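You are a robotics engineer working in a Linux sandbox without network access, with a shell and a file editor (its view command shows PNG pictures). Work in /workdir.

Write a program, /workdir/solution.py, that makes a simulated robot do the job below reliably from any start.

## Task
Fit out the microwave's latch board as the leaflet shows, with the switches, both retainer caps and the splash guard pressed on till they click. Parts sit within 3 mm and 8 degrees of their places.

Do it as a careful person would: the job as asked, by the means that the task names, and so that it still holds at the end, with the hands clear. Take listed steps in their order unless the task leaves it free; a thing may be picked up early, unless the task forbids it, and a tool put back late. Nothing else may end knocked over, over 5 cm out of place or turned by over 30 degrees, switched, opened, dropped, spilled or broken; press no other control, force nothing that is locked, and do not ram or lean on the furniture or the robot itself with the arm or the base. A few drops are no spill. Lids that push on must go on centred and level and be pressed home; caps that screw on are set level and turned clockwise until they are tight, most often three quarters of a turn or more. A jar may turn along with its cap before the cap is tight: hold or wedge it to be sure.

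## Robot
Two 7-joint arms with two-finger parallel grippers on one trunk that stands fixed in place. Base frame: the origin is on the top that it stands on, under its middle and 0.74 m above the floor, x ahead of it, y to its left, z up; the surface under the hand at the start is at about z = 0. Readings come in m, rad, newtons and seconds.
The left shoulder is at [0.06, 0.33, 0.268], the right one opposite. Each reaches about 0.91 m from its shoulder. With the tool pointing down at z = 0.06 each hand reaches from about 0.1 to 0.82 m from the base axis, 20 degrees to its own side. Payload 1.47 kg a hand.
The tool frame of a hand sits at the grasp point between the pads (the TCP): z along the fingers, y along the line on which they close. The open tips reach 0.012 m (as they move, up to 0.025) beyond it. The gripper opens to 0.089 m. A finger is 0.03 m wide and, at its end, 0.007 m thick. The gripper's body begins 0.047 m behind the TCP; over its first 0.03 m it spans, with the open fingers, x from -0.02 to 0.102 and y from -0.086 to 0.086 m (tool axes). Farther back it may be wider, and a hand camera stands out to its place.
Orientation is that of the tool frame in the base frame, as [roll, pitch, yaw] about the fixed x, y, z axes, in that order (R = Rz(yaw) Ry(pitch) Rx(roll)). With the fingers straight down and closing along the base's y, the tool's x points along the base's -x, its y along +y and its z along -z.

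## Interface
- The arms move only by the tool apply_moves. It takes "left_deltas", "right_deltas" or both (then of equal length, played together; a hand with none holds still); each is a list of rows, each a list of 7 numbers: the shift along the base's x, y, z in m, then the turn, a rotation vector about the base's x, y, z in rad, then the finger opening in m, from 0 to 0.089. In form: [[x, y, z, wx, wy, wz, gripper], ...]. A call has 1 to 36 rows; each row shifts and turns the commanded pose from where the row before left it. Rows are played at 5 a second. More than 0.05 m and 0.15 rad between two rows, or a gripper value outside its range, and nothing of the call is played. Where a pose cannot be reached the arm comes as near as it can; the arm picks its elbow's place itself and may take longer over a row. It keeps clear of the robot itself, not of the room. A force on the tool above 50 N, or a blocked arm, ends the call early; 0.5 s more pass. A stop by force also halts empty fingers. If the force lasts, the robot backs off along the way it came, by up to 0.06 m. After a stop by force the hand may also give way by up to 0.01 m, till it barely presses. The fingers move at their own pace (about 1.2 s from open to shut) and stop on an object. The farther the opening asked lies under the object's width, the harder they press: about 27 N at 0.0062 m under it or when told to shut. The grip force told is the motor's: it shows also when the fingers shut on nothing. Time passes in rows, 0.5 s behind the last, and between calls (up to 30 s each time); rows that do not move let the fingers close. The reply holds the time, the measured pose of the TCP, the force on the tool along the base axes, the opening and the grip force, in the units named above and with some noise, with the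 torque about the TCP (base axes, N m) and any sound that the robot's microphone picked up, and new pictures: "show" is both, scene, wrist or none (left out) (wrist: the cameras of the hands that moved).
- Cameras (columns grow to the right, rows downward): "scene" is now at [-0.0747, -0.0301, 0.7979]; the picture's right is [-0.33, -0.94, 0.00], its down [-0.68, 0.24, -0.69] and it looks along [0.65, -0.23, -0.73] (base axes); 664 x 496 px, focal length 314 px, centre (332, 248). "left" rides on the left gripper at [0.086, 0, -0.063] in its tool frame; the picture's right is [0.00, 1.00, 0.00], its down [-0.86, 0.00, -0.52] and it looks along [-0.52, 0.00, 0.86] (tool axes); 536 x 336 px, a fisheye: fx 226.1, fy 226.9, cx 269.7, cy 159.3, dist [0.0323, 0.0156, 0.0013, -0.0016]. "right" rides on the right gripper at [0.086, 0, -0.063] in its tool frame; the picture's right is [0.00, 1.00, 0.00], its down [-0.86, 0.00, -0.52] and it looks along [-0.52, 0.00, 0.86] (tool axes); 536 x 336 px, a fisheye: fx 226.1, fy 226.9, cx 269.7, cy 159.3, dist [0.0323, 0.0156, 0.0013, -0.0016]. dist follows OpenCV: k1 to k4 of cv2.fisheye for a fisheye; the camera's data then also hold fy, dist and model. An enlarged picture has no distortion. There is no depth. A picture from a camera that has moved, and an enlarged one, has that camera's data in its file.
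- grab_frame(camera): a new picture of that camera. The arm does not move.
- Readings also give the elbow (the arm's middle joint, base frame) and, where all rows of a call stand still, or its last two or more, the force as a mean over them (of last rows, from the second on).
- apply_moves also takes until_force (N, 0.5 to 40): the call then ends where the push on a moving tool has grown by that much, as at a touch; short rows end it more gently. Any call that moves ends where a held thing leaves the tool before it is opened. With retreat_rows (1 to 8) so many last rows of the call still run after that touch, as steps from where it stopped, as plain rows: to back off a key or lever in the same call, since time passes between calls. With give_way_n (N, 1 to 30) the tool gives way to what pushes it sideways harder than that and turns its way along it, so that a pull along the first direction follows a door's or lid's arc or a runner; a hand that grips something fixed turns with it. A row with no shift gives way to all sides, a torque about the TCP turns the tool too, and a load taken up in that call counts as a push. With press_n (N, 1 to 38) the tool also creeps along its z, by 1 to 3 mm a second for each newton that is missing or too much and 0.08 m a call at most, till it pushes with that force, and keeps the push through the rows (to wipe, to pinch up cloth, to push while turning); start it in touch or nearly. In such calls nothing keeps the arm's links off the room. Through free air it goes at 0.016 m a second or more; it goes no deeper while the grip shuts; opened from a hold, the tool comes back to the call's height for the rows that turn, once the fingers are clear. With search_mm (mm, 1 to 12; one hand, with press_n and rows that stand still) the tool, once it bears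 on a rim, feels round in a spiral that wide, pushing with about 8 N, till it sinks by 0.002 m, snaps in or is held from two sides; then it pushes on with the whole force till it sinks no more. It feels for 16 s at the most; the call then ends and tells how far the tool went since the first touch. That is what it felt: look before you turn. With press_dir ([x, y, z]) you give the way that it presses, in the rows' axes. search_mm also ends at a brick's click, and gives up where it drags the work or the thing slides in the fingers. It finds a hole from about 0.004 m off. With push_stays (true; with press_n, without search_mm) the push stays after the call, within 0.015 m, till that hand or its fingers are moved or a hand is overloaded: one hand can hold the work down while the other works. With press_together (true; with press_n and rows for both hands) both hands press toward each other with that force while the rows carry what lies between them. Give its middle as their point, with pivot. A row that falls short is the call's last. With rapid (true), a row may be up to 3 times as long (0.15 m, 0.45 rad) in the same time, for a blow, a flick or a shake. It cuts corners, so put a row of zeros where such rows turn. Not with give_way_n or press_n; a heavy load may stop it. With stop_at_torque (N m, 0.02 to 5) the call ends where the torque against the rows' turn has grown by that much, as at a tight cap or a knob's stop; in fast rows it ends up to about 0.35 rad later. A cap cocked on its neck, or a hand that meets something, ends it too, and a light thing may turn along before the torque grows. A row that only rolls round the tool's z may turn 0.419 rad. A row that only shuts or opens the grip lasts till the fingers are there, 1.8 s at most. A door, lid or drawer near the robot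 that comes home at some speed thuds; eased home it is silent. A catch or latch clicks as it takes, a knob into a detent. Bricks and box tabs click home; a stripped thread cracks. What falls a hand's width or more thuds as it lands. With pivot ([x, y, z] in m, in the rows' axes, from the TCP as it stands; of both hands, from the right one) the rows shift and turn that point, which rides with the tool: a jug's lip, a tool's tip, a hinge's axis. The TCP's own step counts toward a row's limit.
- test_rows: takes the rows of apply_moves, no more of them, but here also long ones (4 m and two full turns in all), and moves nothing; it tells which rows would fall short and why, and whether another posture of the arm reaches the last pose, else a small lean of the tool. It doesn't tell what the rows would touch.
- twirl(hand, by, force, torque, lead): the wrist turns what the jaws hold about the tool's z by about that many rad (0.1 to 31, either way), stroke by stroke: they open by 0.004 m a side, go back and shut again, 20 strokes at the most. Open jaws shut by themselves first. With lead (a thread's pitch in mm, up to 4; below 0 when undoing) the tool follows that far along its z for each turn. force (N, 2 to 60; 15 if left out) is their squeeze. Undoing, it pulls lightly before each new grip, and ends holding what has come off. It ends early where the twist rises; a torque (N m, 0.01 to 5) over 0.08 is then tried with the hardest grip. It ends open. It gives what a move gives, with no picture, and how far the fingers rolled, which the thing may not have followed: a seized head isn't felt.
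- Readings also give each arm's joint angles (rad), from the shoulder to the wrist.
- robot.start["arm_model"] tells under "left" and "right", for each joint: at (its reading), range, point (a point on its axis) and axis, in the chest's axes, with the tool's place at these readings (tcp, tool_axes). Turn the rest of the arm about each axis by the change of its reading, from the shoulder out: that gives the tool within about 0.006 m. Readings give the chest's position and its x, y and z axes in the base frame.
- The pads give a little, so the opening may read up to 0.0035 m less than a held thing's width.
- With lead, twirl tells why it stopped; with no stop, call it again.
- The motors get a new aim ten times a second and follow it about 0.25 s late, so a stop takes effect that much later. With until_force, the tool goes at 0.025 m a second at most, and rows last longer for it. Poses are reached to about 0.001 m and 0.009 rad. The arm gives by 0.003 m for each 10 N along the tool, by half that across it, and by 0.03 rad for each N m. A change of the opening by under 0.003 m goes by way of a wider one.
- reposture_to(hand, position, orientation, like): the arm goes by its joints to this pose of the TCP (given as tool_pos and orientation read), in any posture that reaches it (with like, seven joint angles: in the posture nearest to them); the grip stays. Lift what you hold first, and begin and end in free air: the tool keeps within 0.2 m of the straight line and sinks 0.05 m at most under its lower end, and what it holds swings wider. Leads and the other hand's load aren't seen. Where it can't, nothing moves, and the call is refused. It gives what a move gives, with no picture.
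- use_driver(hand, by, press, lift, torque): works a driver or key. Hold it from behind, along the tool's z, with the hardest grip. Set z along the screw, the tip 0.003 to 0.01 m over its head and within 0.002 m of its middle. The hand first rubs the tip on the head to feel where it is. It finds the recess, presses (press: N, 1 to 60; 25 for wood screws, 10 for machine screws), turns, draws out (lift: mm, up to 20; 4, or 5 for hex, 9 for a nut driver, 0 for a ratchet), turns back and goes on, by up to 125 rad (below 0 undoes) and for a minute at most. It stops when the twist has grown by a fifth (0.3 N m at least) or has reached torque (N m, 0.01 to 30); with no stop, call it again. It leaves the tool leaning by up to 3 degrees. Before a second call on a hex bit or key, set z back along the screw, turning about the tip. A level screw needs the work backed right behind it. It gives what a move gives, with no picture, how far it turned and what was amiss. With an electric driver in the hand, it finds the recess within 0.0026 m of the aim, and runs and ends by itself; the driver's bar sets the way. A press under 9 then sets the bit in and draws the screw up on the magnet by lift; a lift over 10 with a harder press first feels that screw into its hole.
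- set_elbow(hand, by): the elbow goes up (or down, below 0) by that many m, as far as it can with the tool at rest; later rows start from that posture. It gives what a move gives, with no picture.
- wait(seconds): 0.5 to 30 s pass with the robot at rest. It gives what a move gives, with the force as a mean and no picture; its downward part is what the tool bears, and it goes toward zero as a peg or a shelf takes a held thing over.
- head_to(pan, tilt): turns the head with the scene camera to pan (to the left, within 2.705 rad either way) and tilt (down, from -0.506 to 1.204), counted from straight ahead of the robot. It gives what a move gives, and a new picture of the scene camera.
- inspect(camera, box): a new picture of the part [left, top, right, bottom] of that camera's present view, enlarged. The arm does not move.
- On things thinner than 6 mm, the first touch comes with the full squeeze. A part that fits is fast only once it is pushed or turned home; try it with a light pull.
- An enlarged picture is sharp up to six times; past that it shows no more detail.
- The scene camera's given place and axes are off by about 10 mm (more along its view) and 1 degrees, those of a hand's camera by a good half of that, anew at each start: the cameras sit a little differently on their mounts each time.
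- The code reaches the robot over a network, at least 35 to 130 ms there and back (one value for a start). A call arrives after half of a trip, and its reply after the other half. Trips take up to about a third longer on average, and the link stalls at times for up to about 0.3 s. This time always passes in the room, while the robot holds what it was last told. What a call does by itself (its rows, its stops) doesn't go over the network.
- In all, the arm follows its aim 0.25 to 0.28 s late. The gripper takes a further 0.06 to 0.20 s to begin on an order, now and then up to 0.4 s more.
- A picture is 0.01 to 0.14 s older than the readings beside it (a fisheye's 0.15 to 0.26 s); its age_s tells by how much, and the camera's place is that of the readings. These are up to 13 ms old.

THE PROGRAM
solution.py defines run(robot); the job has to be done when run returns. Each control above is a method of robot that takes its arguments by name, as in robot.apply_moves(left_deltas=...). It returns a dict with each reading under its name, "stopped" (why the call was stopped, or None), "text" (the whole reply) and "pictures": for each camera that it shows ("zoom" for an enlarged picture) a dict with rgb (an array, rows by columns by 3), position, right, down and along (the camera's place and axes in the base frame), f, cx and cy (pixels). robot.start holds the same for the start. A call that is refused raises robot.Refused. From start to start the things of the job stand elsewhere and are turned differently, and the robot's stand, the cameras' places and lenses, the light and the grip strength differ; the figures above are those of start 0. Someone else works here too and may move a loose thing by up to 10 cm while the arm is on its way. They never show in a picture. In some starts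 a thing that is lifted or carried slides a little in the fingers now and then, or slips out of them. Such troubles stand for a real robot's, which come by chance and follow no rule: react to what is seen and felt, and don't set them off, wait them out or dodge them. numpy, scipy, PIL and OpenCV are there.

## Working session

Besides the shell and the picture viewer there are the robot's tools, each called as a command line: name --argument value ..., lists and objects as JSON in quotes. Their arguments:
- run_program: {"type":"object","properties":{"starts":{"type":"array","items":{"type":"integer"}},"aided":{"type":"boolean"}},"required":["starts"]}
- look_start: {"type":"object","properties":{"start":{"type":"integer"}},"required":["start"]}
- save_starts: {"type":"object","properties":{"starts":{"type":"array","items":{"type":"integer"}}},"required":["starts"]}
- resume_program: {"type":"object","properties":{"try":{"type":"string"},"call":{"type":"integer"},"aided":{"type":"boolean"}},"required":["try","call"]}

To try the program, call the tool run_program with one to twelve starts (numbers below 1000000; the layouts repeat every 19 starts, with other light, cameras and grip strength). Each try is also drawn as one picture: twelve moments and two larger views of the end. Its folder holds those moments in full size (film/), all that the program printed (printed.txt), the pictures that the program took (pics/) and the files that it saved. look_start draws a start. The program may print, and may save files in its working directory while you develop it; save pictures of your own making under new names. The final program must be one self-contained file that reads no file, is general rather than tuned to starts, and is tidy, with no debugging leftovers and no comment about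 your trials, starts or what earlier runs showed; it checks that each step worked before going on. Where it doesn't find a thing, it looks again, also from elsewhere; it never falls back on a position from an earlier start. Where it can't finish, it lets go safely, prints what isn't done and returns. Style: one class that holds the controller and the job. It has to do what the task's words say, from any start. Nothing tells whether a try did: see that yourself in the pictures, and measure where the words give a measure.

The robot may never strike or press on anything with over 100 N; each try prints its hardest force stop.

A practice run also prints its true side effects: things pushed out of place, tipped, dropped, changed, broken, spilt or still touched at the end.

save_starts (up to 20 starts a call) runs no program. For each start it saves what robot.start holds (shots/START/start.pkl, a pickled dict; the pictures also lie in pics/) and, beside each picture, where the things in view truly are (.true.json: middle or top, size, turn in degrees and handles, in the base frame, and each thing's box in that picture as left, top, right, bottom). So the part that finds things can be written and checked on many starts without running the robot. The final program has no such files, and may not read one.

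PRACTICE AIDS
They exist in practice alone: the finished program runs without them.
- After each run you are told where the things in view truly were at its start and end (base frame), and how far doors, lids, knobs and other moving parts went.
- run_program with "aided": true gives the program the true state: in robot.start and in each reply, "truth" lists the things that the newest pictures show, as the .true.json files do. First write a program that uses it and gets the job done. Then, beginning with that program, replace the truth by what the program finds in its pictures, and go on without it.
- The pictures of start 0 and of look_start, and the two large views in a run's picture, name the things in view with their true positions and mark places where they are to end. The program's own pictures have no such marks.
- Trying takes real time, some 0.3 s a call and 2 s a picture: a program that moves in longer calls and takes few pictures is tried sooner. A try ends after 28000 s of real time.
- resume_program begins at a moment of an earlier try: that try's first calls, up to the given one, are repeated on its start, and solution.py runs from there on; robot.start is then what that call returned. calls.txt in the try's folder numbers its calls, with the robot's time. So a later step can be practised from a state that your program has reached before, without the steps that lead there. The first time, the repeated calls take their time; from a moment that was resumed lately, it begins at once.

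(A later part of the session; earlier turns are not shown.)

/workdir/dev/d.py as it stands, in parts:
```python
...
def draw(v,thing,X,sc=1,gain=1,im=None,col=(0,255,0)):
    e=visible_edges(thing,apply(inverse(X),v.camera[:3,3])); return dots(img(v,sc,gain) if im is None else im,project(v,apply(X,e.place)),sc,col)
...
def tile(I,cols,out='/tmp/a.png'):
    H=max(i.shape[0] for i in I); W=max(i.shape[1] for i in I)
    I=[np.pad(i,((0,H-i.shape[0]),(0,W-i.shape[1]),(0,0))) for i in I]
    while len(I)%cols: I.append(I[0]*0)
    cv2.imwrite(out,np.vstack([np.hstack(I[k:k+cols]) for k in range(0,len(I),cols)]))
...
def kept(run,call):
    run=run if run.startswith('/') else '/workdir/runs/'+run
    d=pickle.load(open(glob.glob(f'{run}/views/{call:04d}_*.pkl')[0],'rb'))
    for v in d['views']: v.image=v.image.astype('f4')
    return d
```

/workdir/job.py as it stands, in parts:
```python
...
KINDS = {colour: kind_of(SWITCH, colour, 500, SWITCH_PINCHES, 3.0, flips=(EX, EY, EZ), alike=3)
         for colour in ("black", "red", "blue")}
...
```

```bash
cd /workdir && N=30 python dev/sum.py 019
```

```text
##### 019_start1
[ 87 268s] load red w 18.7 held [-1.6 -1. 27.4] seen-held [ 0.2 0.1 2.3 0.7 0. -0.2] support 0.77
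Trouble after 2 of 8 steps: it is not between the fingers
[205 560s] search guard 6 [176.5 -40.4 -9.8 180. -49.8 -0.9] merit 0.75 lead 0.07
[351 989s] tplan guard left w=11.1 open=21.1 pick [174.4 -4.3 8.6] lean 20 put [130.5 53.6 17.7] lean 20 36.6s
[378 1084s] tplan guard left w=2.7 open=7.7 pick [75. 84.3 16.2] lean 40 put [ 42.5 179.4 16.6] lean 57 1.9s
##### 019_start3
[121 330s] tplan blue left w=10.1 open=15.1 pick [-81.8 187.5 7.7] lean 10 put [ 54.4 168.2 13. ] lean 44 7.2s
##### 019_start8
[157 409s] tplan blue NONE 4.6s
[157 412s] tplan guard left w=27.2 open=37.2 pick [210.5 -20.8 1.4] lean 0 put [101. 260.5 1.4] lean 0 2.8s
[200 519s] tplan blue left w=36.8 open=46.8 pick [176.7 29.1 -3.2] lean 0 put [105.7 114.8 8.8] lean 0 0.6s
Trouble after 2 of 8 steps: something is in the fingers' way
[239 603s] tplan blue left w=36.8 open=46.8 pick [176.7 29. -3.2] lean 0 put [105.7 114.8 8.8] lean 0 0.6s
Trouble after 6 of 8 steps: it is not between the fingers
##### 019_start10
[118 347s] tplan blue left w=17.9 open=23.0 pick [ 76.6 245.8 2.6] lean 22 put [ -5.7 193.7 12.4] lean 23 4.2s
[230 612s] tplan green left w=74.0 open=84.0 pick [ 71. 108. 1.5] lean 0 put [ 63.2 155.7 1.5] lean 0 2.6s
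[342 889s] tplan cap left w=14.8 open=24.8 pick [178.3 -56.9 -1.8] lean 0 put [ 55.3 160.7 10.2] lean 0 2.3s
[412 1060s] load guard w 6.1 held [ 0.6 0.4 42.5] seen-held [-0.7 -0.2 4.9 -0.3 -0. -0. ] support 0.59
##### 019_start11
[291 773s] load guard w 6.0 held [ 0.5 0.4 40.9] seen-held [-0.8 -0.2 4.6 -0.3 0.1 0. ] support 0.49
Trouble after 7 of 8 steps: it does not sit in its place
[324 860s] search guard 6 [ -12.2 -0.5 4.4 -165.5 -6.8 3.9] merit 0.42 lead 0.01
[393 1040s] search guard 6 [-13.5 2.2 -9.4 6.8 0.8 3. ] merit 0.45 lead 0.04
Trouble after 7 of 8 steps: it is nowhere to be seen
[453 1166s] search guard 6 [ -10.7 0.4 0.2 163.8 1.1 -174.2] merit 0.28 lead 0.02
Trouble after 7 of 8 steps: it is nowhere to be seen
[516 1292s] search guard 6 [ -13.4 -1.5 18.1 31. 66.6 -155. ] merit 0.38 lead 0.01
[540 1347s] search guard 6 [ -13.6 0.2 3.4 -164.4 -2.4 3.6] merit 0.39 lead 0.01
Trouble after 7 of 8 steps: it is nowhere to be seen
 #601 apply r n=3 -> p=[ 383.3 -258.9 104.6] F=[-0.2 -0.7 -0.4] w=6.1/27.3 pop
##### 019_start12
[ 50 155s] search black 6 [ 116.5 -234.7 -22. 11.4 -89.5 80.8] merit 0.73 lead 0.02
[ 50 158s] search cap 6 [ 125.7 -233.4 -20.1 -94.7 -0. -176.8] merit 0.40 lead 0.00
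[ 68 215s] tplan black right w=36.8 open=46.8 pick [ 112.6 -248.5 -2.5] lean 60 put [88.3 83.6 7.7] lean 0 3.7s
Trouble after 1 of 8 steps: it is not between the fingers
[151 414s] tplan red left w=17.9 open=23.0 pick [78.7 32.8 9.8] lean 0 put [95.9 87.2 9.8] lean 0 3.9s
[381 1012s] tplan guard left w=50.0 open=60.0 pick [226. 98.3 -1.1] lean 27 put [95.7 88.2 26.7] lean 21 9.6s
[418 1091s] load guard w 6.0 held [-0.4 0.4 41.7] seen-held [-0.7 -0.3 5. -0.9 -0. 0.3] support 0.51
##### 019_start13
[ 50 165s] tplan black right w=17.9 open=23.0 pick [ 186.1 -105.1 -2.2] lean 0 put [ 62.2 -158.1 9.8] lean 0 3.1s
[196 551s] tplan yellow right w=8.5 open=13.5 pick [173.5 83.8 6.5] lean 22 put [ 84.1 -173. 10.5] lean 52 3.1s
##### 019_start14
[189 496s] tplan yellow left w=6.2 open=16.2 pick [198.5 -4.5 3.6] lean 50 put [ 88.3 162.9 9.8] lean 4 8.0s
[285 760s] tplan cap left w=14.8 open=19.8 pick [-41.2 245.6 -1.7] lean 0 put [ 60.4 158.8 10.3] lean 0 2.9s
##### 019_start15
[300 786s] load guard w 6.0 held [-0.1 0.4 41.9] seen-held [ 0. -0.2 -5.9 0.7 -0. -0.1] support 0.52
##### 019_start16
[170 448s] tplan yellow right w=14.1 open=24.1 pick [155. -84.5 10.6] lean 8 put [ 85.4 -117.6 12.5] lean 14 3.0s
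[218 612s] in place yellow 2 [-0.6 -0.2 1.3 -0.5 0.6 -3.8] support 0.68 clicks 0
Trouble after 3 of 8 steps: it does not sit in its place
##### 019_start17
[ 41 147s] tplan black right w=17.9 open=28.0 pick [ -44.3 -236.7 6.5] lean 18 put [ 99.1 -122.6 11.6] lean 10 3.3s
 #49 repos r n=1 -> p=[ 426.7 -389.7 159.2] F=[ 0.3 -0.2 -0.1] w=10.0/0.1 the held thing left the tool; the commanded pose is now th
Trouble after 0 of 8 steps: the right arm was stopped on its way: stopped (right hand): the held thing left the tool; the commanded pose is now the measured one
Trouble after 1 of 8 steps: it is not between the fingers
[197 528s] tplan yellow right w=6.2 open=11.2 pick [ 190.7 -184.7 2.4] lean 37 put [ 121.6 -109.9 14.2] lean 40 3.1s
Trouble after 3 of 8 steps: it is not between the fingers
[256 669s] load yellow w 13.6 held [ 0.2 0. 27.8] seen-held [-0. -0.1 1.9 1.8 0. -2.9] support 0.64
[392 1016s] search guard 6 [205.8 156.7 -30.1 -0. -0. -8. ] merit 0.74 lead 0.00
```

View /workdir/runs/019_start11/film.png

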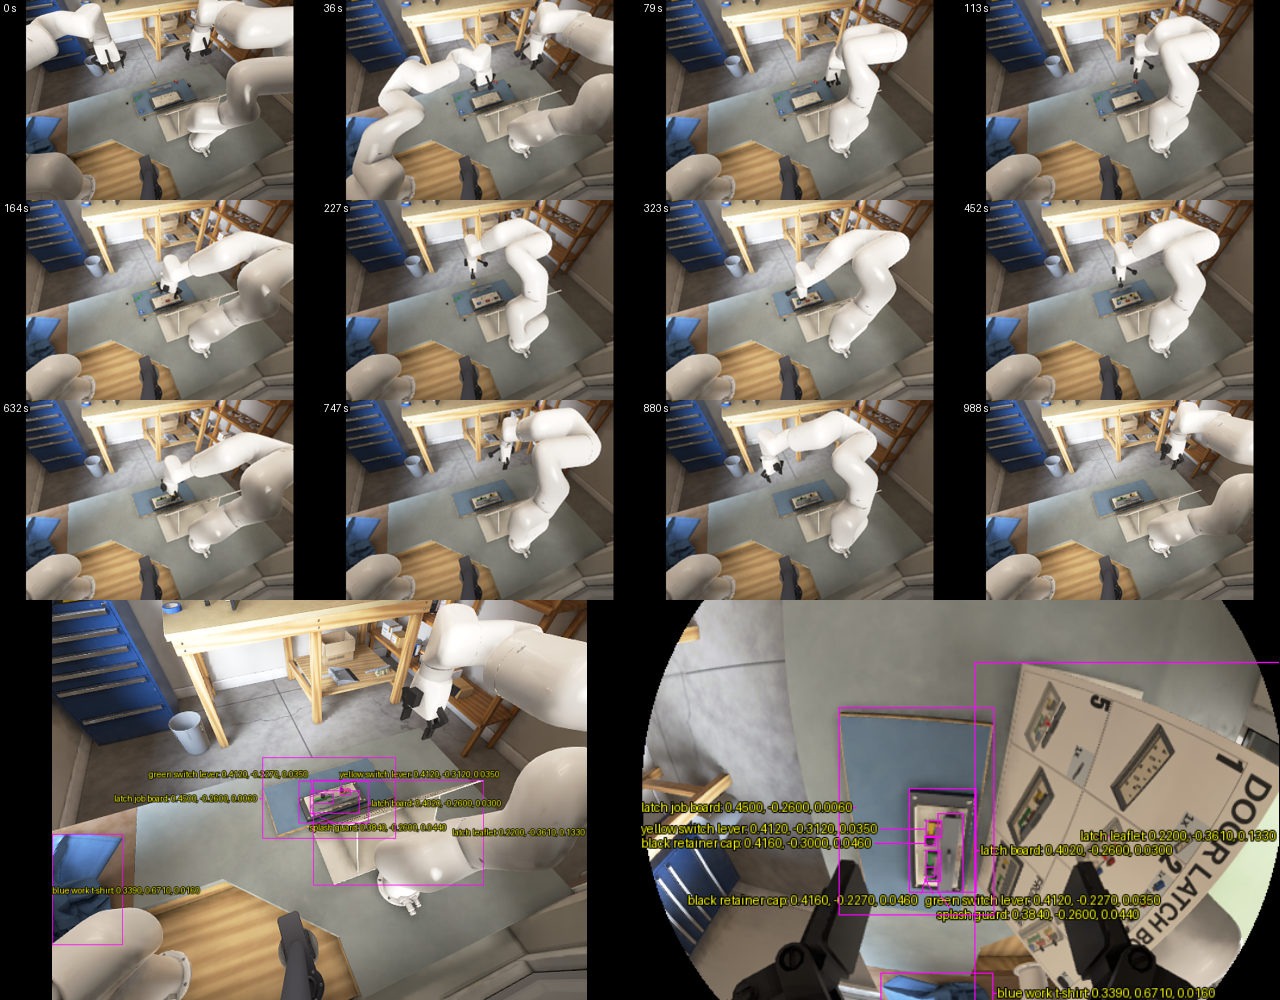

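```bash
cd /workdir && awk '/===== guard/{p=1} p' runs/019_start11/trace.txt | cut -c1-200 | sed 's/  */ /g'; cd dev; python -c "
from d import *
F=sorted(glob.glob('../runs/019_start11/views/*check.pkl'))[-2:]
I=[]
for f in F:
    d=kept('019_start11',int(f.split('/')[-1][:4]))
    for v in d['views']: I.append(cv2.resize(draw(v,KINDS['guard'].model,d['seen'],1,1.5),(600,600)))
tile(I,2)"
```

```text
[269 720s] ===== guard
[272 725s] survey grey[112,-1]/6723
[281 749s] search guard 3 [113.5 0. -18.2 -0. 0. -0. ] merit 0.84 lead 0.09
[281 750s] mplan guard right w=6.6 open=16.6 pick [113.1 0. 24. ] lean 0 put [-17.6 0. 42.2] lean 0 0.2s
[291 773s] load guard w 6.0 held [ 0.5 0.4 40.9] seen-held [-0.8 -0.2 4.6 -0.3 0.1 0. ] support 0.49
[292 774s] insert seat [ 385.1 -260.6 66.4 -180. -0.3 89.9]
 #293 apply r n=16 d=[ -0.2 0.5 -31.9] g=0.0 {'until_force': 3} -> p=[ 384.6 -260.5 80.6] F=[ 0.5 -0.1 0.3] w=6.0/27.1 t hand): the force on the tool changed by as much as was a
 #294 apply r n=3 d=[0. 0. 0.] g=0.0 {'press_n': 8, 'search_mm': 3} -> p=[ 383.8 -260.2 70.2] F=[ 0.5 -0.6 -0.2] w=6.0/26.8 snap t hand): it sank and bears again, or is held from two side
[303 803s] in place guard 2 [-1.1 -0.1 -1. -1.1 -0.5 0.1] support 0.64 clicks 1
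Trouble after 7 of 8 steps: it does not sit in its place
[306 810s] survey grey[-25,22]/4653
[315 831s] search guard 3 [ -8.3 -0.3 0.3 165.4 -1.9 -171.7] merit 0.34 lead 0.02
[324 860s] search guard 6 [ -12.2 -0.5 4.4 -165.5 -6.8 3.9] merit 0.42 lead 0.01
[339 900s] search guard 3 [-22.2 0.4 -6.3 -96.4 -74.7 -78.3] merit 0.19 lead 0.04
[354 941s] search guard 3 [ -0.5 5.9 -15.8 -32.9 61. 157.8] merit 0.14 lead 0.02
[384 1010s] search guard 3 [-33.6 1.8 22.6 -93. 72.9 -96.3] merit 0.45 lead 0.07
[393 1040s] search guard 6 [-13.5 2.2 -9.4 6.8 0.8 3. ] merit 0.45 lead 0.04
Trouble after 7 of 8 steps: it is nowhere to be seen
[405 1066s] survey grey?[-25,23]/4668
[414 1087s] search guard 3 [ -10.5 -0. 0. -164.1 -0.9 5.9] merit 0.30 lead 0.02
[429 1115s] search guard 3 [ -9.7 0.5 -3.6 -162.8 0.7 7.1] merit 0.17 lead 0.02
[444 1144s] search guard 3 [ -11.8 -0.2 0.6 -164. 2.1 7.4] merit 0.30 lead 0.03
[453 1166s] search guard 6 [ -10.7 0.4 0.2 163.8 1.1 -174.2] merit 0.28 lead 0.02
Trouble after 7 of 8 steps: it is nowhere to be seen
[486 1223s] survey grey?[-24,23]/4685
[495 1244s] search guard 3 [ -3. 4. -11.9 -27.8 57.3 159.5] merit 0.26 lead 0.06
[507 1270s] search guard 3 [ -13.2 0.6 -0.3 166.2 -9.2 -173. ] merit 0.36 lead 0.02
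[516 1292s] search guard 6 [ -13.4 -1.5 18.1 31. 66.6 -155. ] merit 0.38 lead 0.01
[531 1327s] search guard 3 [ -10.6 -0.3 0.2 165.6 -4.6 -170.5] merit 0.32 lead 0.02
[540 1347s] search guard 6 [ -13.6 0.2 3.4 -164.4 -2.4 3.6] merit 0.39 lead 0.01
[573 1414s] search guard 3 [ -6.2 1.9 -6.8 159.3 -0.4 -170. ] merit -0.00 lead 0.00
Trouble after 7 of 8 steps: it is nowhere to be seen
[585 1437s] survey grey?[-24,22]/4670
[594 1458s] search guard 3 [-17.8 0. -0.2 -0. 0. -0.5] merit 0.71 lead 0.03
[594 1458s] mplan guard right w=6.6 open=16.6 pick [-18.2 0. 42. ] lean 0 put [-17.6 0. 42.2] lean 0 0.1s
 #601 apply r n=3 d=[ 0. 0. 33.1] g=0.0 -> p=[ 383.3 -258.9 104.6] F=[-0.2 -0.7 -0.4] w=6.1/27.3 pop 
[604 1484s] load guard w 6.1 held [ 0.1 0.4 42.2] seen-held [-0.2 -0.3 0.3 -0.4 -0. -0.3] support 0.51
[605 1485s] insert seat [ 384.4 -260.3 71.7 -180. -0.4 90.3]
 #606 apply r n=17 d=[ -0.3 0.4 -32.6] g=0.0 {'until_force': 3} -> p=[ 384.5 -260.3 81.9] F=[-0.4 -0.6 0.6] w=6.1/27.0 ht hand): the force on the tool changed by as much as was 
 #607 apply r n=3 d=[0. 0. 0.] g=0.0 {'press_n': 8, 'search_mm': 3} -> p=[ 383.7 -259.9 71.9] F=[ 1.1 -0.6 0.5] w=6.1/27.1 snap t hand): it sank and bears again, or is held from two side
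[616 1505s] in place guard 2 [-0.6 -0.3 -0.6 -0.7 -1.3 0.2] support 0.63 clicks 1
```

View /tmp/a.png

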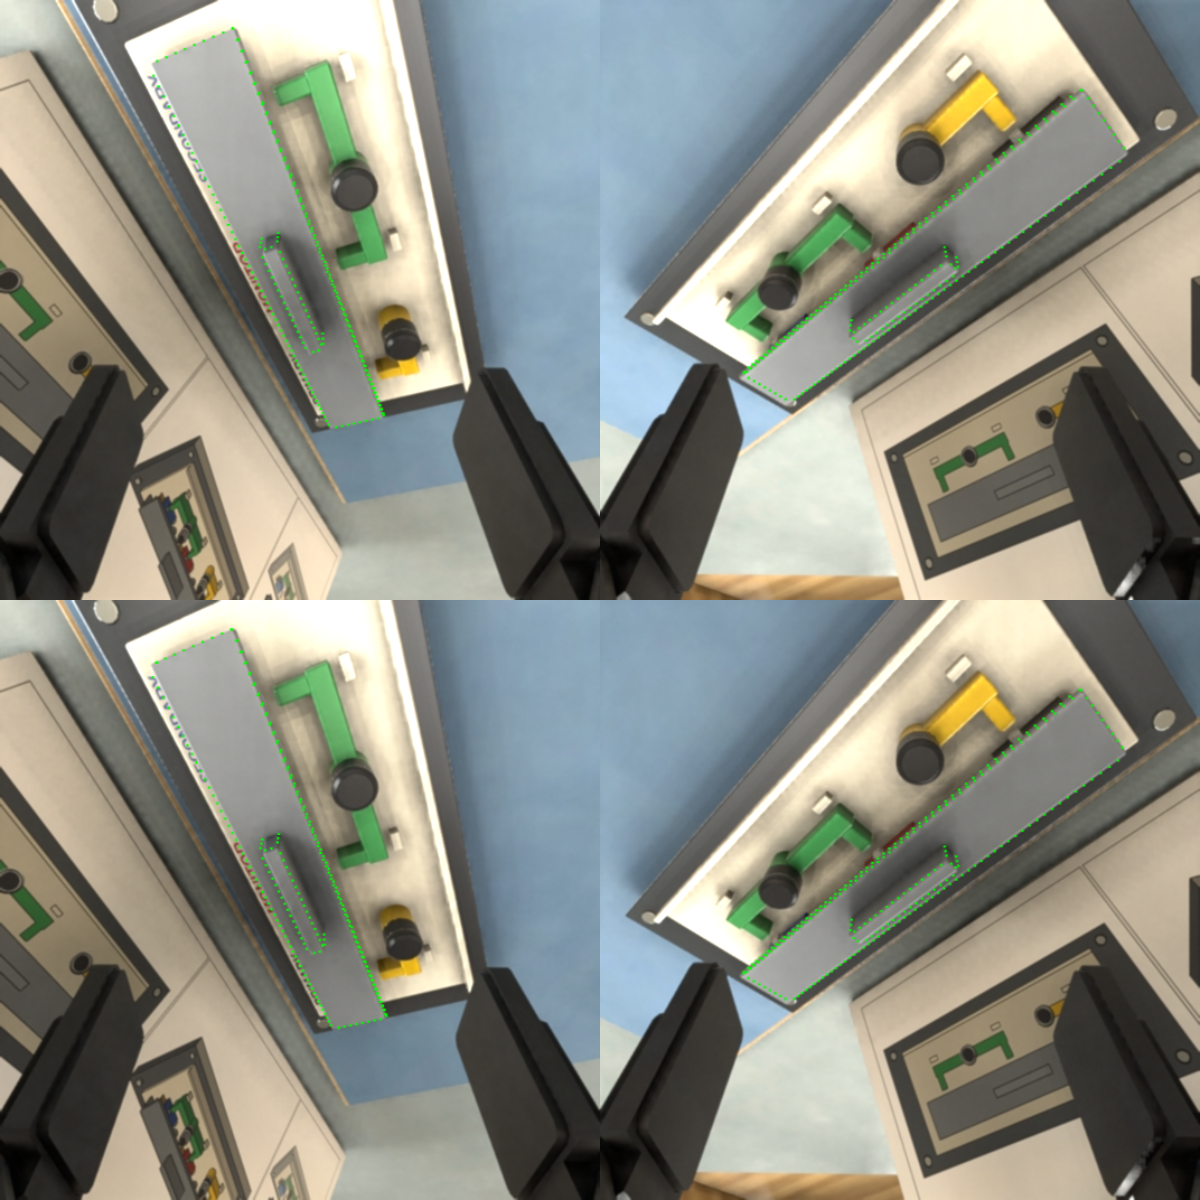

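```bash
cd /workdir && cat build.sh && wc src/*.py && cat src/a_geometry.py src/b_things.py
```

```text
#!/bin/bash
# build.sh [tail]  -> job.py (the real program) and solution.py (job.py plus an optional dev tail)
cd /workdir
cat src/[a-z]_*.py > job.py
if [ -n "$1" ]; then cat job.py dev/$1.py > solution.py; else cp job.py solution.py; fi
  239  1300  9337 src/a_geometry.py
  124   961  6552 src/b_things.py
  235  1475 11399 src/c_vision.py
  245  1645 13313 src/d_parts.py
  147  1117  8428 src/e_grips.py
  305  1771 15607 src/m_motion.py
  124   750  6516 src/n_find.py
  201  1388 11843 src/o_handle.py
  147   713  6427 src/p_mount.py
 1767 11120 89422 total
"""Fit out a microwave's latch board: three switches, two levers, two caps and the splash guard.

The head camera finds the board, the leaflet stand and the loose parts. The hand cameras are
calibrated on the board and measure each part by fitting its shape to close-up pictures. A part
that lies badly is first laid down upright in a free place. Each part is then put on under force
control, pressed till it clicks, and looked at again in its place.

Lengths are metres, except in the shape tables, which are in millimetres. A pose is a 4x4 matrix.
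"""
from functools import lru_cache
from itertools import product
from types import SimpleNamespace as Record

import cv2
import numpy as np
from scipy.spatial import ConvexHull
from scipy.spatial.transform import Rotation

MM = 0.001
DEG = np.pi / 180
EX, EY, EZ = np.eye(3)


# ---------------------------------------------------------------- poses

def unit(v):
    return v / (np.linalg.norm(v, axis=-1, keepdims=True) + 1e-12)


def pose(position=(0, 0, 0), turn=(0, 0, 0)):
    """A pose from a position and either a rotation vector or a rotation matrix."""
    turn = np.array(turn, float)
    result = np.eye(4)
    result[:3, :3] = cv2.Rodrigues(turn)[0] if turn.ndim == 1 else turn
    result[:3, 3] = position
    return result


def twist(six):
    return pose(six[:3], six[3:6])


def inverse(a):
    return pose(-a[:3, :3].T @ a[:3, 3], a[:3, :3].T)


def apply(a, points):
    return points @ a[:3, :3].T + a[:3, 3]


def shifted(a, by):
    return pose(by) @ a


def turn_between(a, b):
    """The rotation vector, in base axes, that turns pose a into pose b."""
    return Rotation.from_matrix(b[:3, :3] @ a[:3, :3].T).as_rotvec()


def angle(u, v):
    return np.arccos(np.clip(unit(u) @ unit(v), -1, 1))


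def swing(u, v):
    """The shortest rotation vector that takes direction u to direction v."""
    axis = np.cross(u, v)
    if np.linalg.norm(axis) < 1e-7:
        axis = np.cross(u, EY)
    return unit(axis) * angle(u, v)


def heading(yaw):
    return np.array([np.cos(yaw), np.sin(yaw), 0])


def wrap(a):
    return (a + np.pi) % (2 * np.pi) - np.pi


def tool_pose(position, yaw, lean=(0, 0, 0)):
    """The fingers point down, the camera stands out toward yaw, and then the whole hand leans."""
    return pose(position, lean) @ pose(turn=yaw * EZ) @ np.diag([1.0, -1, -1, 1])


def yaw_and_lean(tool):
    lean = swing(-EZ, tool[:3, 2])
    ahead = pose(turn=-lean)[:3, :3] @ tool[:3, 0]
    return np.arctan2(ahead[1], ahead[0]), lean


# ---------------------------------------------------------------- shapes

def box(x0, x1, y0, y1, z0, z1, bevel=0.0, paint="body", kind="box"):
    return Record(kind=kind, lo=np.array([x0, y0, z0]) * MM, hi=np.array([x1, y1, z1]) * MM,
                  bevel=bevel * MM, paint=paint)


def block(lo, hi):
    """A box between two corners that are given in metres."""
    return box(*np.ravel([lo, hi], "F") / MM)


def cylinder(x, y, radius, z0, z1, bevel=0.0, paint="body", kind="cylinder"):
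    return box(x - radius, x + radius, y - radius, y + radius, z0, z1, bevel, paint, kind)


def hole(x, y, radius, z0, z1):
    return cylinder(x, y, radius, z0, z1, kind="hole")


def solids(shape):
    return [s for s in shape if s.kind != "hole"]


def distance(shape, points):
    """The signed distance of points from a shape."""
    result = np.full(points.shape[:-1], np.inf)
    for s in solids(shape):
        centred = np.abs(points - (s.lo + s.hi) / 2)
        gap = centred - (s.hi - s.lo) / 2
        if s.kind == "cylinder":
            gap[..., 0] = np.hypot(centred[..., 0], centred[..., 1]) - (s.hi[0] - s.lo[0]) / 2
            gap[..., 1] = -1
        outside = np.sqrt((np.maximum(gap, 0) ** 2).sum(-1))
        result = np.minimum(result, outside + np.minimum(gap.max(-1), 0))
    return result


def hidden(shape, points, eye):
    """Which of the points the shape hides from the eye."""
    ray = eye - points
    ray = np.where(np.abs(ray) < 1e-9, 1e-9, ray)
    result = np.zeros(len(points), bool)
    for s in solids(shape):
        a, b = (s.lo - points) / ray, (s.hi - points) / ray
        enter, leave = np.minimum(a, b).max(1), np.maximum(a, b).min(1)
        if s.kind == "cylinder":
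            start, way = (points - (s.lo + s.hi) / 2)[:, :2], ray[:, :2]
            square, cross = (way ** 2).sum(1), (start * way).sum(1)
            excess = (start ** 2).sum(1) - ((s.hi[0] - s.lo[0]) / 2) ** 2
            root = np.sqrt(np.maximum(cross ** 2 - square * excess, 0))
            enter = np.maximum(enter, (-cross - root) / square)
            leave = np.minimum(leave, (-cross + root) / square)
        result |= (leave > np.maximum(enter, 0) + 1e-9) & (enter < 1)
    return result


def grid(lo, hi, step):
    spans = [np.linspace(a, b, int(np.ceil((b - a) / step - 1e-9)) + 1) for a, b in zip(lo, hi)]
    return np.stack(np.meshgrid(*spans, indexing="ij"), -1).reshape(-1, len(spans))


def skin(shape, step):
    """Points on the surfaces of a shape's solids, about step apart."""
    points = []
    for s in solids(shape):
        if s.kind == "box":
            inner = grid(s.lo, s.hi, step)
            points.append(inner[(np.isclose(inner, s.lo) | np.isclose(inner, s.hi)).any(1)])
        else:
            radius = (s.hi[0] - s.lo[0]) / 2
            count = 4 * max(4, int(np.ceil(np.pi * radius / 2 / step)))
            ring = np.array([heading(a) for a in np.arange(count) * 2 * np.pi / count]) * radius
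            for axial in grid(s.lo + [radius, radius, 0], s.hi - [radius, radius, 0], step):
                points += [axial + ring, axial[None]]
    return np.vstack(points)


def corners(shape):
    """The corners of a shape's convex hull."""
    points = skin(shape, 1.0)
    return points[ConvexHull(points).vertices]


def edge_points(shape, step):
    """Samples along a shape's edges: place, tangent, and the normals of the two faces that meet."""
    rows = []

    def add(place, tangent, first, second, bevel, is_hole):
        ones = np.ones((len(place), 1))
        rows.append(np.hstack([place, tangent * ones, first * ones, second * ones,
                               bevel * ones, is_hole * ones]))

    for s in shape:
        middle, half = (s.lo + s.hi) / 2, (s.hi - s.lo) / 2
        if s.kind == "box":
            for along, u, v in product(range(3), (-1, 1), (-1, 1)):
                if half[along] > 0.75 * MM:
                    count = max(2, int(2 * half[along] / step))
                    tangent, first, second = np.roll(np.eye(3), -along, 0) * [[1], [u], [v]]
                    share = np.linspace(-1, 1, count + 2)[1:-1, None]
                    add(middle + half * (share * tangent + first + second),
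                        tangent, first, second, s.bevel, False)
        else:
            count = max(12, int(2 * np.pi * half[0] / step))
            ring = np.array([heading(a) for a in np.arange(count) * 2 * np.pi / count])
            for end in (-EZ, EZ):
                add(middle + half * (ring + end), np.cross(EZ, ring), end,
                    -ring if s.kind == "hole" else ring, s.bevel, s.kind == "hole")
    rows = np.vstack(rows)
    place, first, second, is_hole = rows[:, :3], rows[:, 6:9], rows[:, 9:12], rows[:, 13] > 0
    thin = 0.1 * MM
    buried = ((distance(shape, place + thin * (first - second / 2)) < 0)
              | (distance(shape, place + thin * (second - first / 2)) < 0))
    at_surface = ((distance(shape, place - thin * first) < 0)
                  & (distance(shape, place + thin * first) > 0))
    return rows[np.where(is_hole, at_surface, ~buried)]


def model(shape, step):
    return Record(shape=shape, step=step, edges=edge_points(shape, step), corners=corners(shape))


def visible_edges(thing, eye):
    """The edge samples of a model that show from the eye: places, tangents and outward normals."""
    rows = [thing.edges]
    for s in thing.shape:
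        middle, half = (s.lo + s.hi) / 2, (s.hi - s.lo) / 2
        toward = (eye - middle) * [1, 1, 0]
        sine = half[0] / (np.linalg.norm(toward) + 1e-9)
        if s.kind == "cylinder" and half[2] > MM and sine < 1:
            toward = unit(toward)
            share = np.linspace(-1, 1, max(2, int(2 * half[2] / thing.step)) + 2)[1:-1, None]
            for side in (-1, 1):
                out = toward * sine + side * np.cross(EZ, toward) * np.sqrt(1 - sine ** 2)
                rest = np.r_[EZ, unit(out + 0.3 * toward), unit(out - 0.3 * toward), 0, 0]
                rows.append(np.hstack([middle + half * (out + share * EZ),
                                       np.tile(rest, (len(share), 1))]))
    rows = np.vstack(rows)
    facing = np.stack([(rows[:, k:k + 3] * (eye - rows[:, :3])).sum(1) > 0 for k in (6, 9)], 1)
    keep = np.where(rows[:, 13] > 0, facing[:, 0], facing.any(1))
    place, tangent, first, second, bevel, is_hole = np.split(rows[keep], [3, 6, 9, 12, 13], 1)
    rim = ~facing[keep].all(1)
    both = first + second * (1 - is_hole)
    out = unit(np.cross(tangent, eye - place))
    out *= np.where((out * both).sum(1, keepdims=True) < 0, -1, 1)
    seen = ~hidden(thing.shape, place + 0.1 * MM * both, eye)
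    place = place + bevel * (np.where(rim[:, None], out, both * 0.707) - both)
    return Record(place=place[seen], tangent=tangent[seen], out=out[seen], rim=rim[seen])


# ---------------------------------------------------------------- the things of the job

# The latch board's frame lies in the middle of its plate's top, with x toward the rail.
PLATE_HEIGHT = 0.030
STATIONS = (-66, 0, 66)
LEVER_POSTS = (-40, 33)
PLATE = [box(-40, 40, -95.9, 95.9, -4.25, 0), box(36.9, 40, -95.9, 95.9, 0, 6, 0.5)]
FIXTURE = [box(-49.6, 49.6, -114.7, 114.7, -18, -4.25)]
FIXTURE += [cylinder(x, y, 3.45, -4.25, -2.45) for x, y in product((-41, 41), (-106, 106))]
STUDS = [cylinder(14, y, 3, 0, 16.7) for y in LEVER_POSTS]
STUDS += [cylinder(-17.7, y, 2.6, 0, 11.5) for y in (-36, 36)]
STUDS += [s for y in STATIONS for s in (
    cylinder(-10.3, y - 15.4, 1.3, 0, 7.5), cylinder(-19.9, y + 6.9, 1.3, 0, 7.5),
    box(-21, -9.2, y - 21.5, y - 18.7, 0, 4.2), box(21.3, 24.7, y - 4, y + 4, 0, 5.1))]
JOB_BOARD = [box(-62, 158, -225, 225, -30, -18)]
BOARD = model(PLATE + FIXTURE, 3 * MM)
STUD_POINTS = skin(STUDS, 2 * MM)

# The leaflet stand's frame lies in the middle of the sheet's lower edge, with x to the reader.
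STAND_HALF_WIDTH, STAND_DEPTH, STAND_HEIGHT, STAND_LEAN = 0.21, 0.193, 0.265, 0.152

# A part's frame lies in its underside, with the axes of the board when the part is in its place.
SWITCH = [box(-7.95, 7.95, -13.95, 13.95, 0, 10.1), box(7.95, 10, 1.8, 5.8, 2.7, 7.4, 0.4, "white"),
          hole(4.8, -11.1, 1.86, 0, 10.1), hole(-4.8, 11.1, 1.86, 0, 10.1)]
SWITCH += [box(x - 0.3, x + 0.3, 13.95, 22.8, 2.7, 7.4, paint="brass") for x in (-4.5, 4.5)]
HUB = [cylinder(0, 0, 7.05, 0, 9.5, 0.5), hole(0, 0, 3.4, 0, 9.5)]
SHORT_LEVER = HUB + [box(-4, 4, -30.3, 0, 0, 8.5, 0.4), box(-14.9, -4, -29.2, -23, 0.1, 8.4, 0.6)]
LONG_LEVER = HUB + [box(-4, 4, -37, 37, 0, 8.5, 0.4)]
LONG_LEVER += [box(-14.8, -4, y, y + 6, 0.1, 8.4, 0.6) for y in (-36, 30)]
CAP = [cylinder(0, 0, 7.4, 0, 10.2, 0.5), cylinder(0, 0, 5.9, 10.2, 11.5, 0.3), hole(0, 0, 4.3, 0, 7)]
GUARD = [box(-13.6, 13.6, -87.8, 87.8, 12.3, 15, 0.3), box(-13.6, -12, -87.8, 87.8, 0.3, 12.3, 0.3),
         box(-3.7, 2.9, -25, 25, 15, 26.8, 0.6)]
GUARD += [s for y in (-36, 36) for s in (cylinder(-0.55, y, 5.55, 0.2, 12.3, 0.3),
                                         hole(-0.55, y, 4.1, 0.2, 11))]


def stand_distance(points):
    """About how far points, given in the stand's frame, are from the leaflet stand."""
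    x, y, z = np.moveaxis(points, -1, 0)
    along = np.clip((z * STAND_HEIGHT - x * STAND_LEAN) / (STAND_HEIGHT ** 2 + STAND_LEAN ** 2), 0, 1)
    gap = np.hypot(x + along * STAND_LEAN, z - along * STAND_HEIGHT)
    within = (x * STAND_HEIGHT + z * STAND_LEAN < 0) & (z < STAND_HEIGHT) & (x > -STAND_DEPTH)
    return np.hypot(np.where(within, 0, gap), np.maximum(np.abs(y) - STAND_HALF_WIDTH, 0))


# ---------------------------------------------------------------- the hand

OPEN = 0.089
CAMERA_MOUNT = pose([0.086, 0, -0.063],
                    Rotation.from_matrix([[0, -0.8557, -0.5175], [1, 0, 0], [0, -0.5175, 0.8557]]).as_matrix())


def tip_reach(opening):
    """How far the fingertips reach beyond the grasp point."""
    return np.interp(opening, [0.024, 0.04, 0.06, 0.075, OPEN], [0.0252, 0.024, 0.0213, 0.0175, 0.012])


def finger_shape(inner, outer):
    """The room that the fingers sweep between two openings, in the tool's frame."""
    near, far = inner / 2 / MM, outer / 2 / MM
    tip, back = tip_reach(inner) / MM, tip_reach(outer) / MM
    shape = []
    for half_width, start, end, low, high in ((15.2, near, far + 6.6, back - 41, tip),
                                              (9, near + 3, far + 13.3, back - 41, tip - 8),
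                                              (12, near + 3, far + 20, back - 58, tip - 40),
                                              (9, near, far + 36, back - 75, tip - 53),
                                              (9, near, far + 52, back - 95, tip - 63)):
        shape += [box(-half_width, half_width, start, end, low, high),
                  box(-half_width, half_width, -end, -start, low, high)]
    return shape


HAND_BODY = [box(-24, 24, -50, 50, -80, -37), box(-39, 39, -54, 54, -190, -70),
             box(70, 110, -20, 20, -103, -60), box(30, 80, -8, 8, -125, -80),
             box(-62, -30, -21, 21, -127, -74)]


@lru_cache
def hand_skin(opening_mm):
    """Points on the hand, with the room that its fingers take up to that opening."""
    return skin(HAND_BODY + finger_shape(0, opening_mm * MM), 0.03)


# ---------------------------------------------------------------- the arm

def arm_frames(arm, joints):
    """Each joint's point and axis, and the tool's pose, at these joint angles."""
    frame, points, axes = arm.chest, [], []
    for point, axis, turned in zip(arm.points, arm.axes, joints - arm.zero):
        points.append(apply(frame, point))
        axes.append(frame[:3, :3] @ axis)
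        turn = cv2.Rodrigues(axis * turned)[0]
        frame = frame @ pose(point - turn @ point, turn)
    return np.array(points), np.array(axes), frame @ arm.tool


def solve_arm(arm, joints, goal, first_free=0):
    """The nearest joint angles that put the tool at the goal, or None. Rows move the arm that way."""
    joints = np.array(joints, float)
    for _ in range(16):
        points, axes, tool = arm_frames(arm, joints)
        error = np.r_[goal[:3, 3] - tool[:3, 3], 0.3 * turn_between(tool, goal)]
        if np.abs(error).max() < MM:
            free = ((joints > arm.limits[:, 0] + 0.06) & (joints < arm.limits[:, 1] - 0.06)).all()
            return joints if free and np.linalg.norm(points[5] - points[0]) < 0.63 else None
        slopes = np.vstack([np.cross(axes, tool[:3, 3] - points).T, 0.3 * axes.T])[:, first_free:]
        change = slopes.T @ np.linalg.solve(slopes @ slopes.T + 2e-5 * np.eye(6), error)
        joints[first_free:] += change * min(1, 0.45 / np.abs(change).max())
    return None


def arm_balls(arm, joints):
    """The centres and radii of balls that cover the arm, with the housings beside its joints."""
    points, axes, tool = arm_frames(arm, joints)
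    shoulder, elbow, wrist = points[0], points[3], points[5]
    housing = -0.075 * arm.side * axes[1]
    centres = [*np.linspace(shoulder, points[2], 8)[1:],
               *(np.linspace(shoulder, points[2], 8)[:4] + housing),
               *(elbow + k * axes[3] for k in (-0.055, 0.055)),
               *np.linspace(wrist + axes[4] * ((elbow - wrist) @ axes[4]), wrist, 8),
               *(wrist + k * axes[5] for k in (-0.04, 0.04)), tool[:3, 3] - 0.24 * tool[:3, 2]]
    return np.array(centres), np.array([0.06] * 13 + [0.055] * 8 + [0.048] * 3)
```

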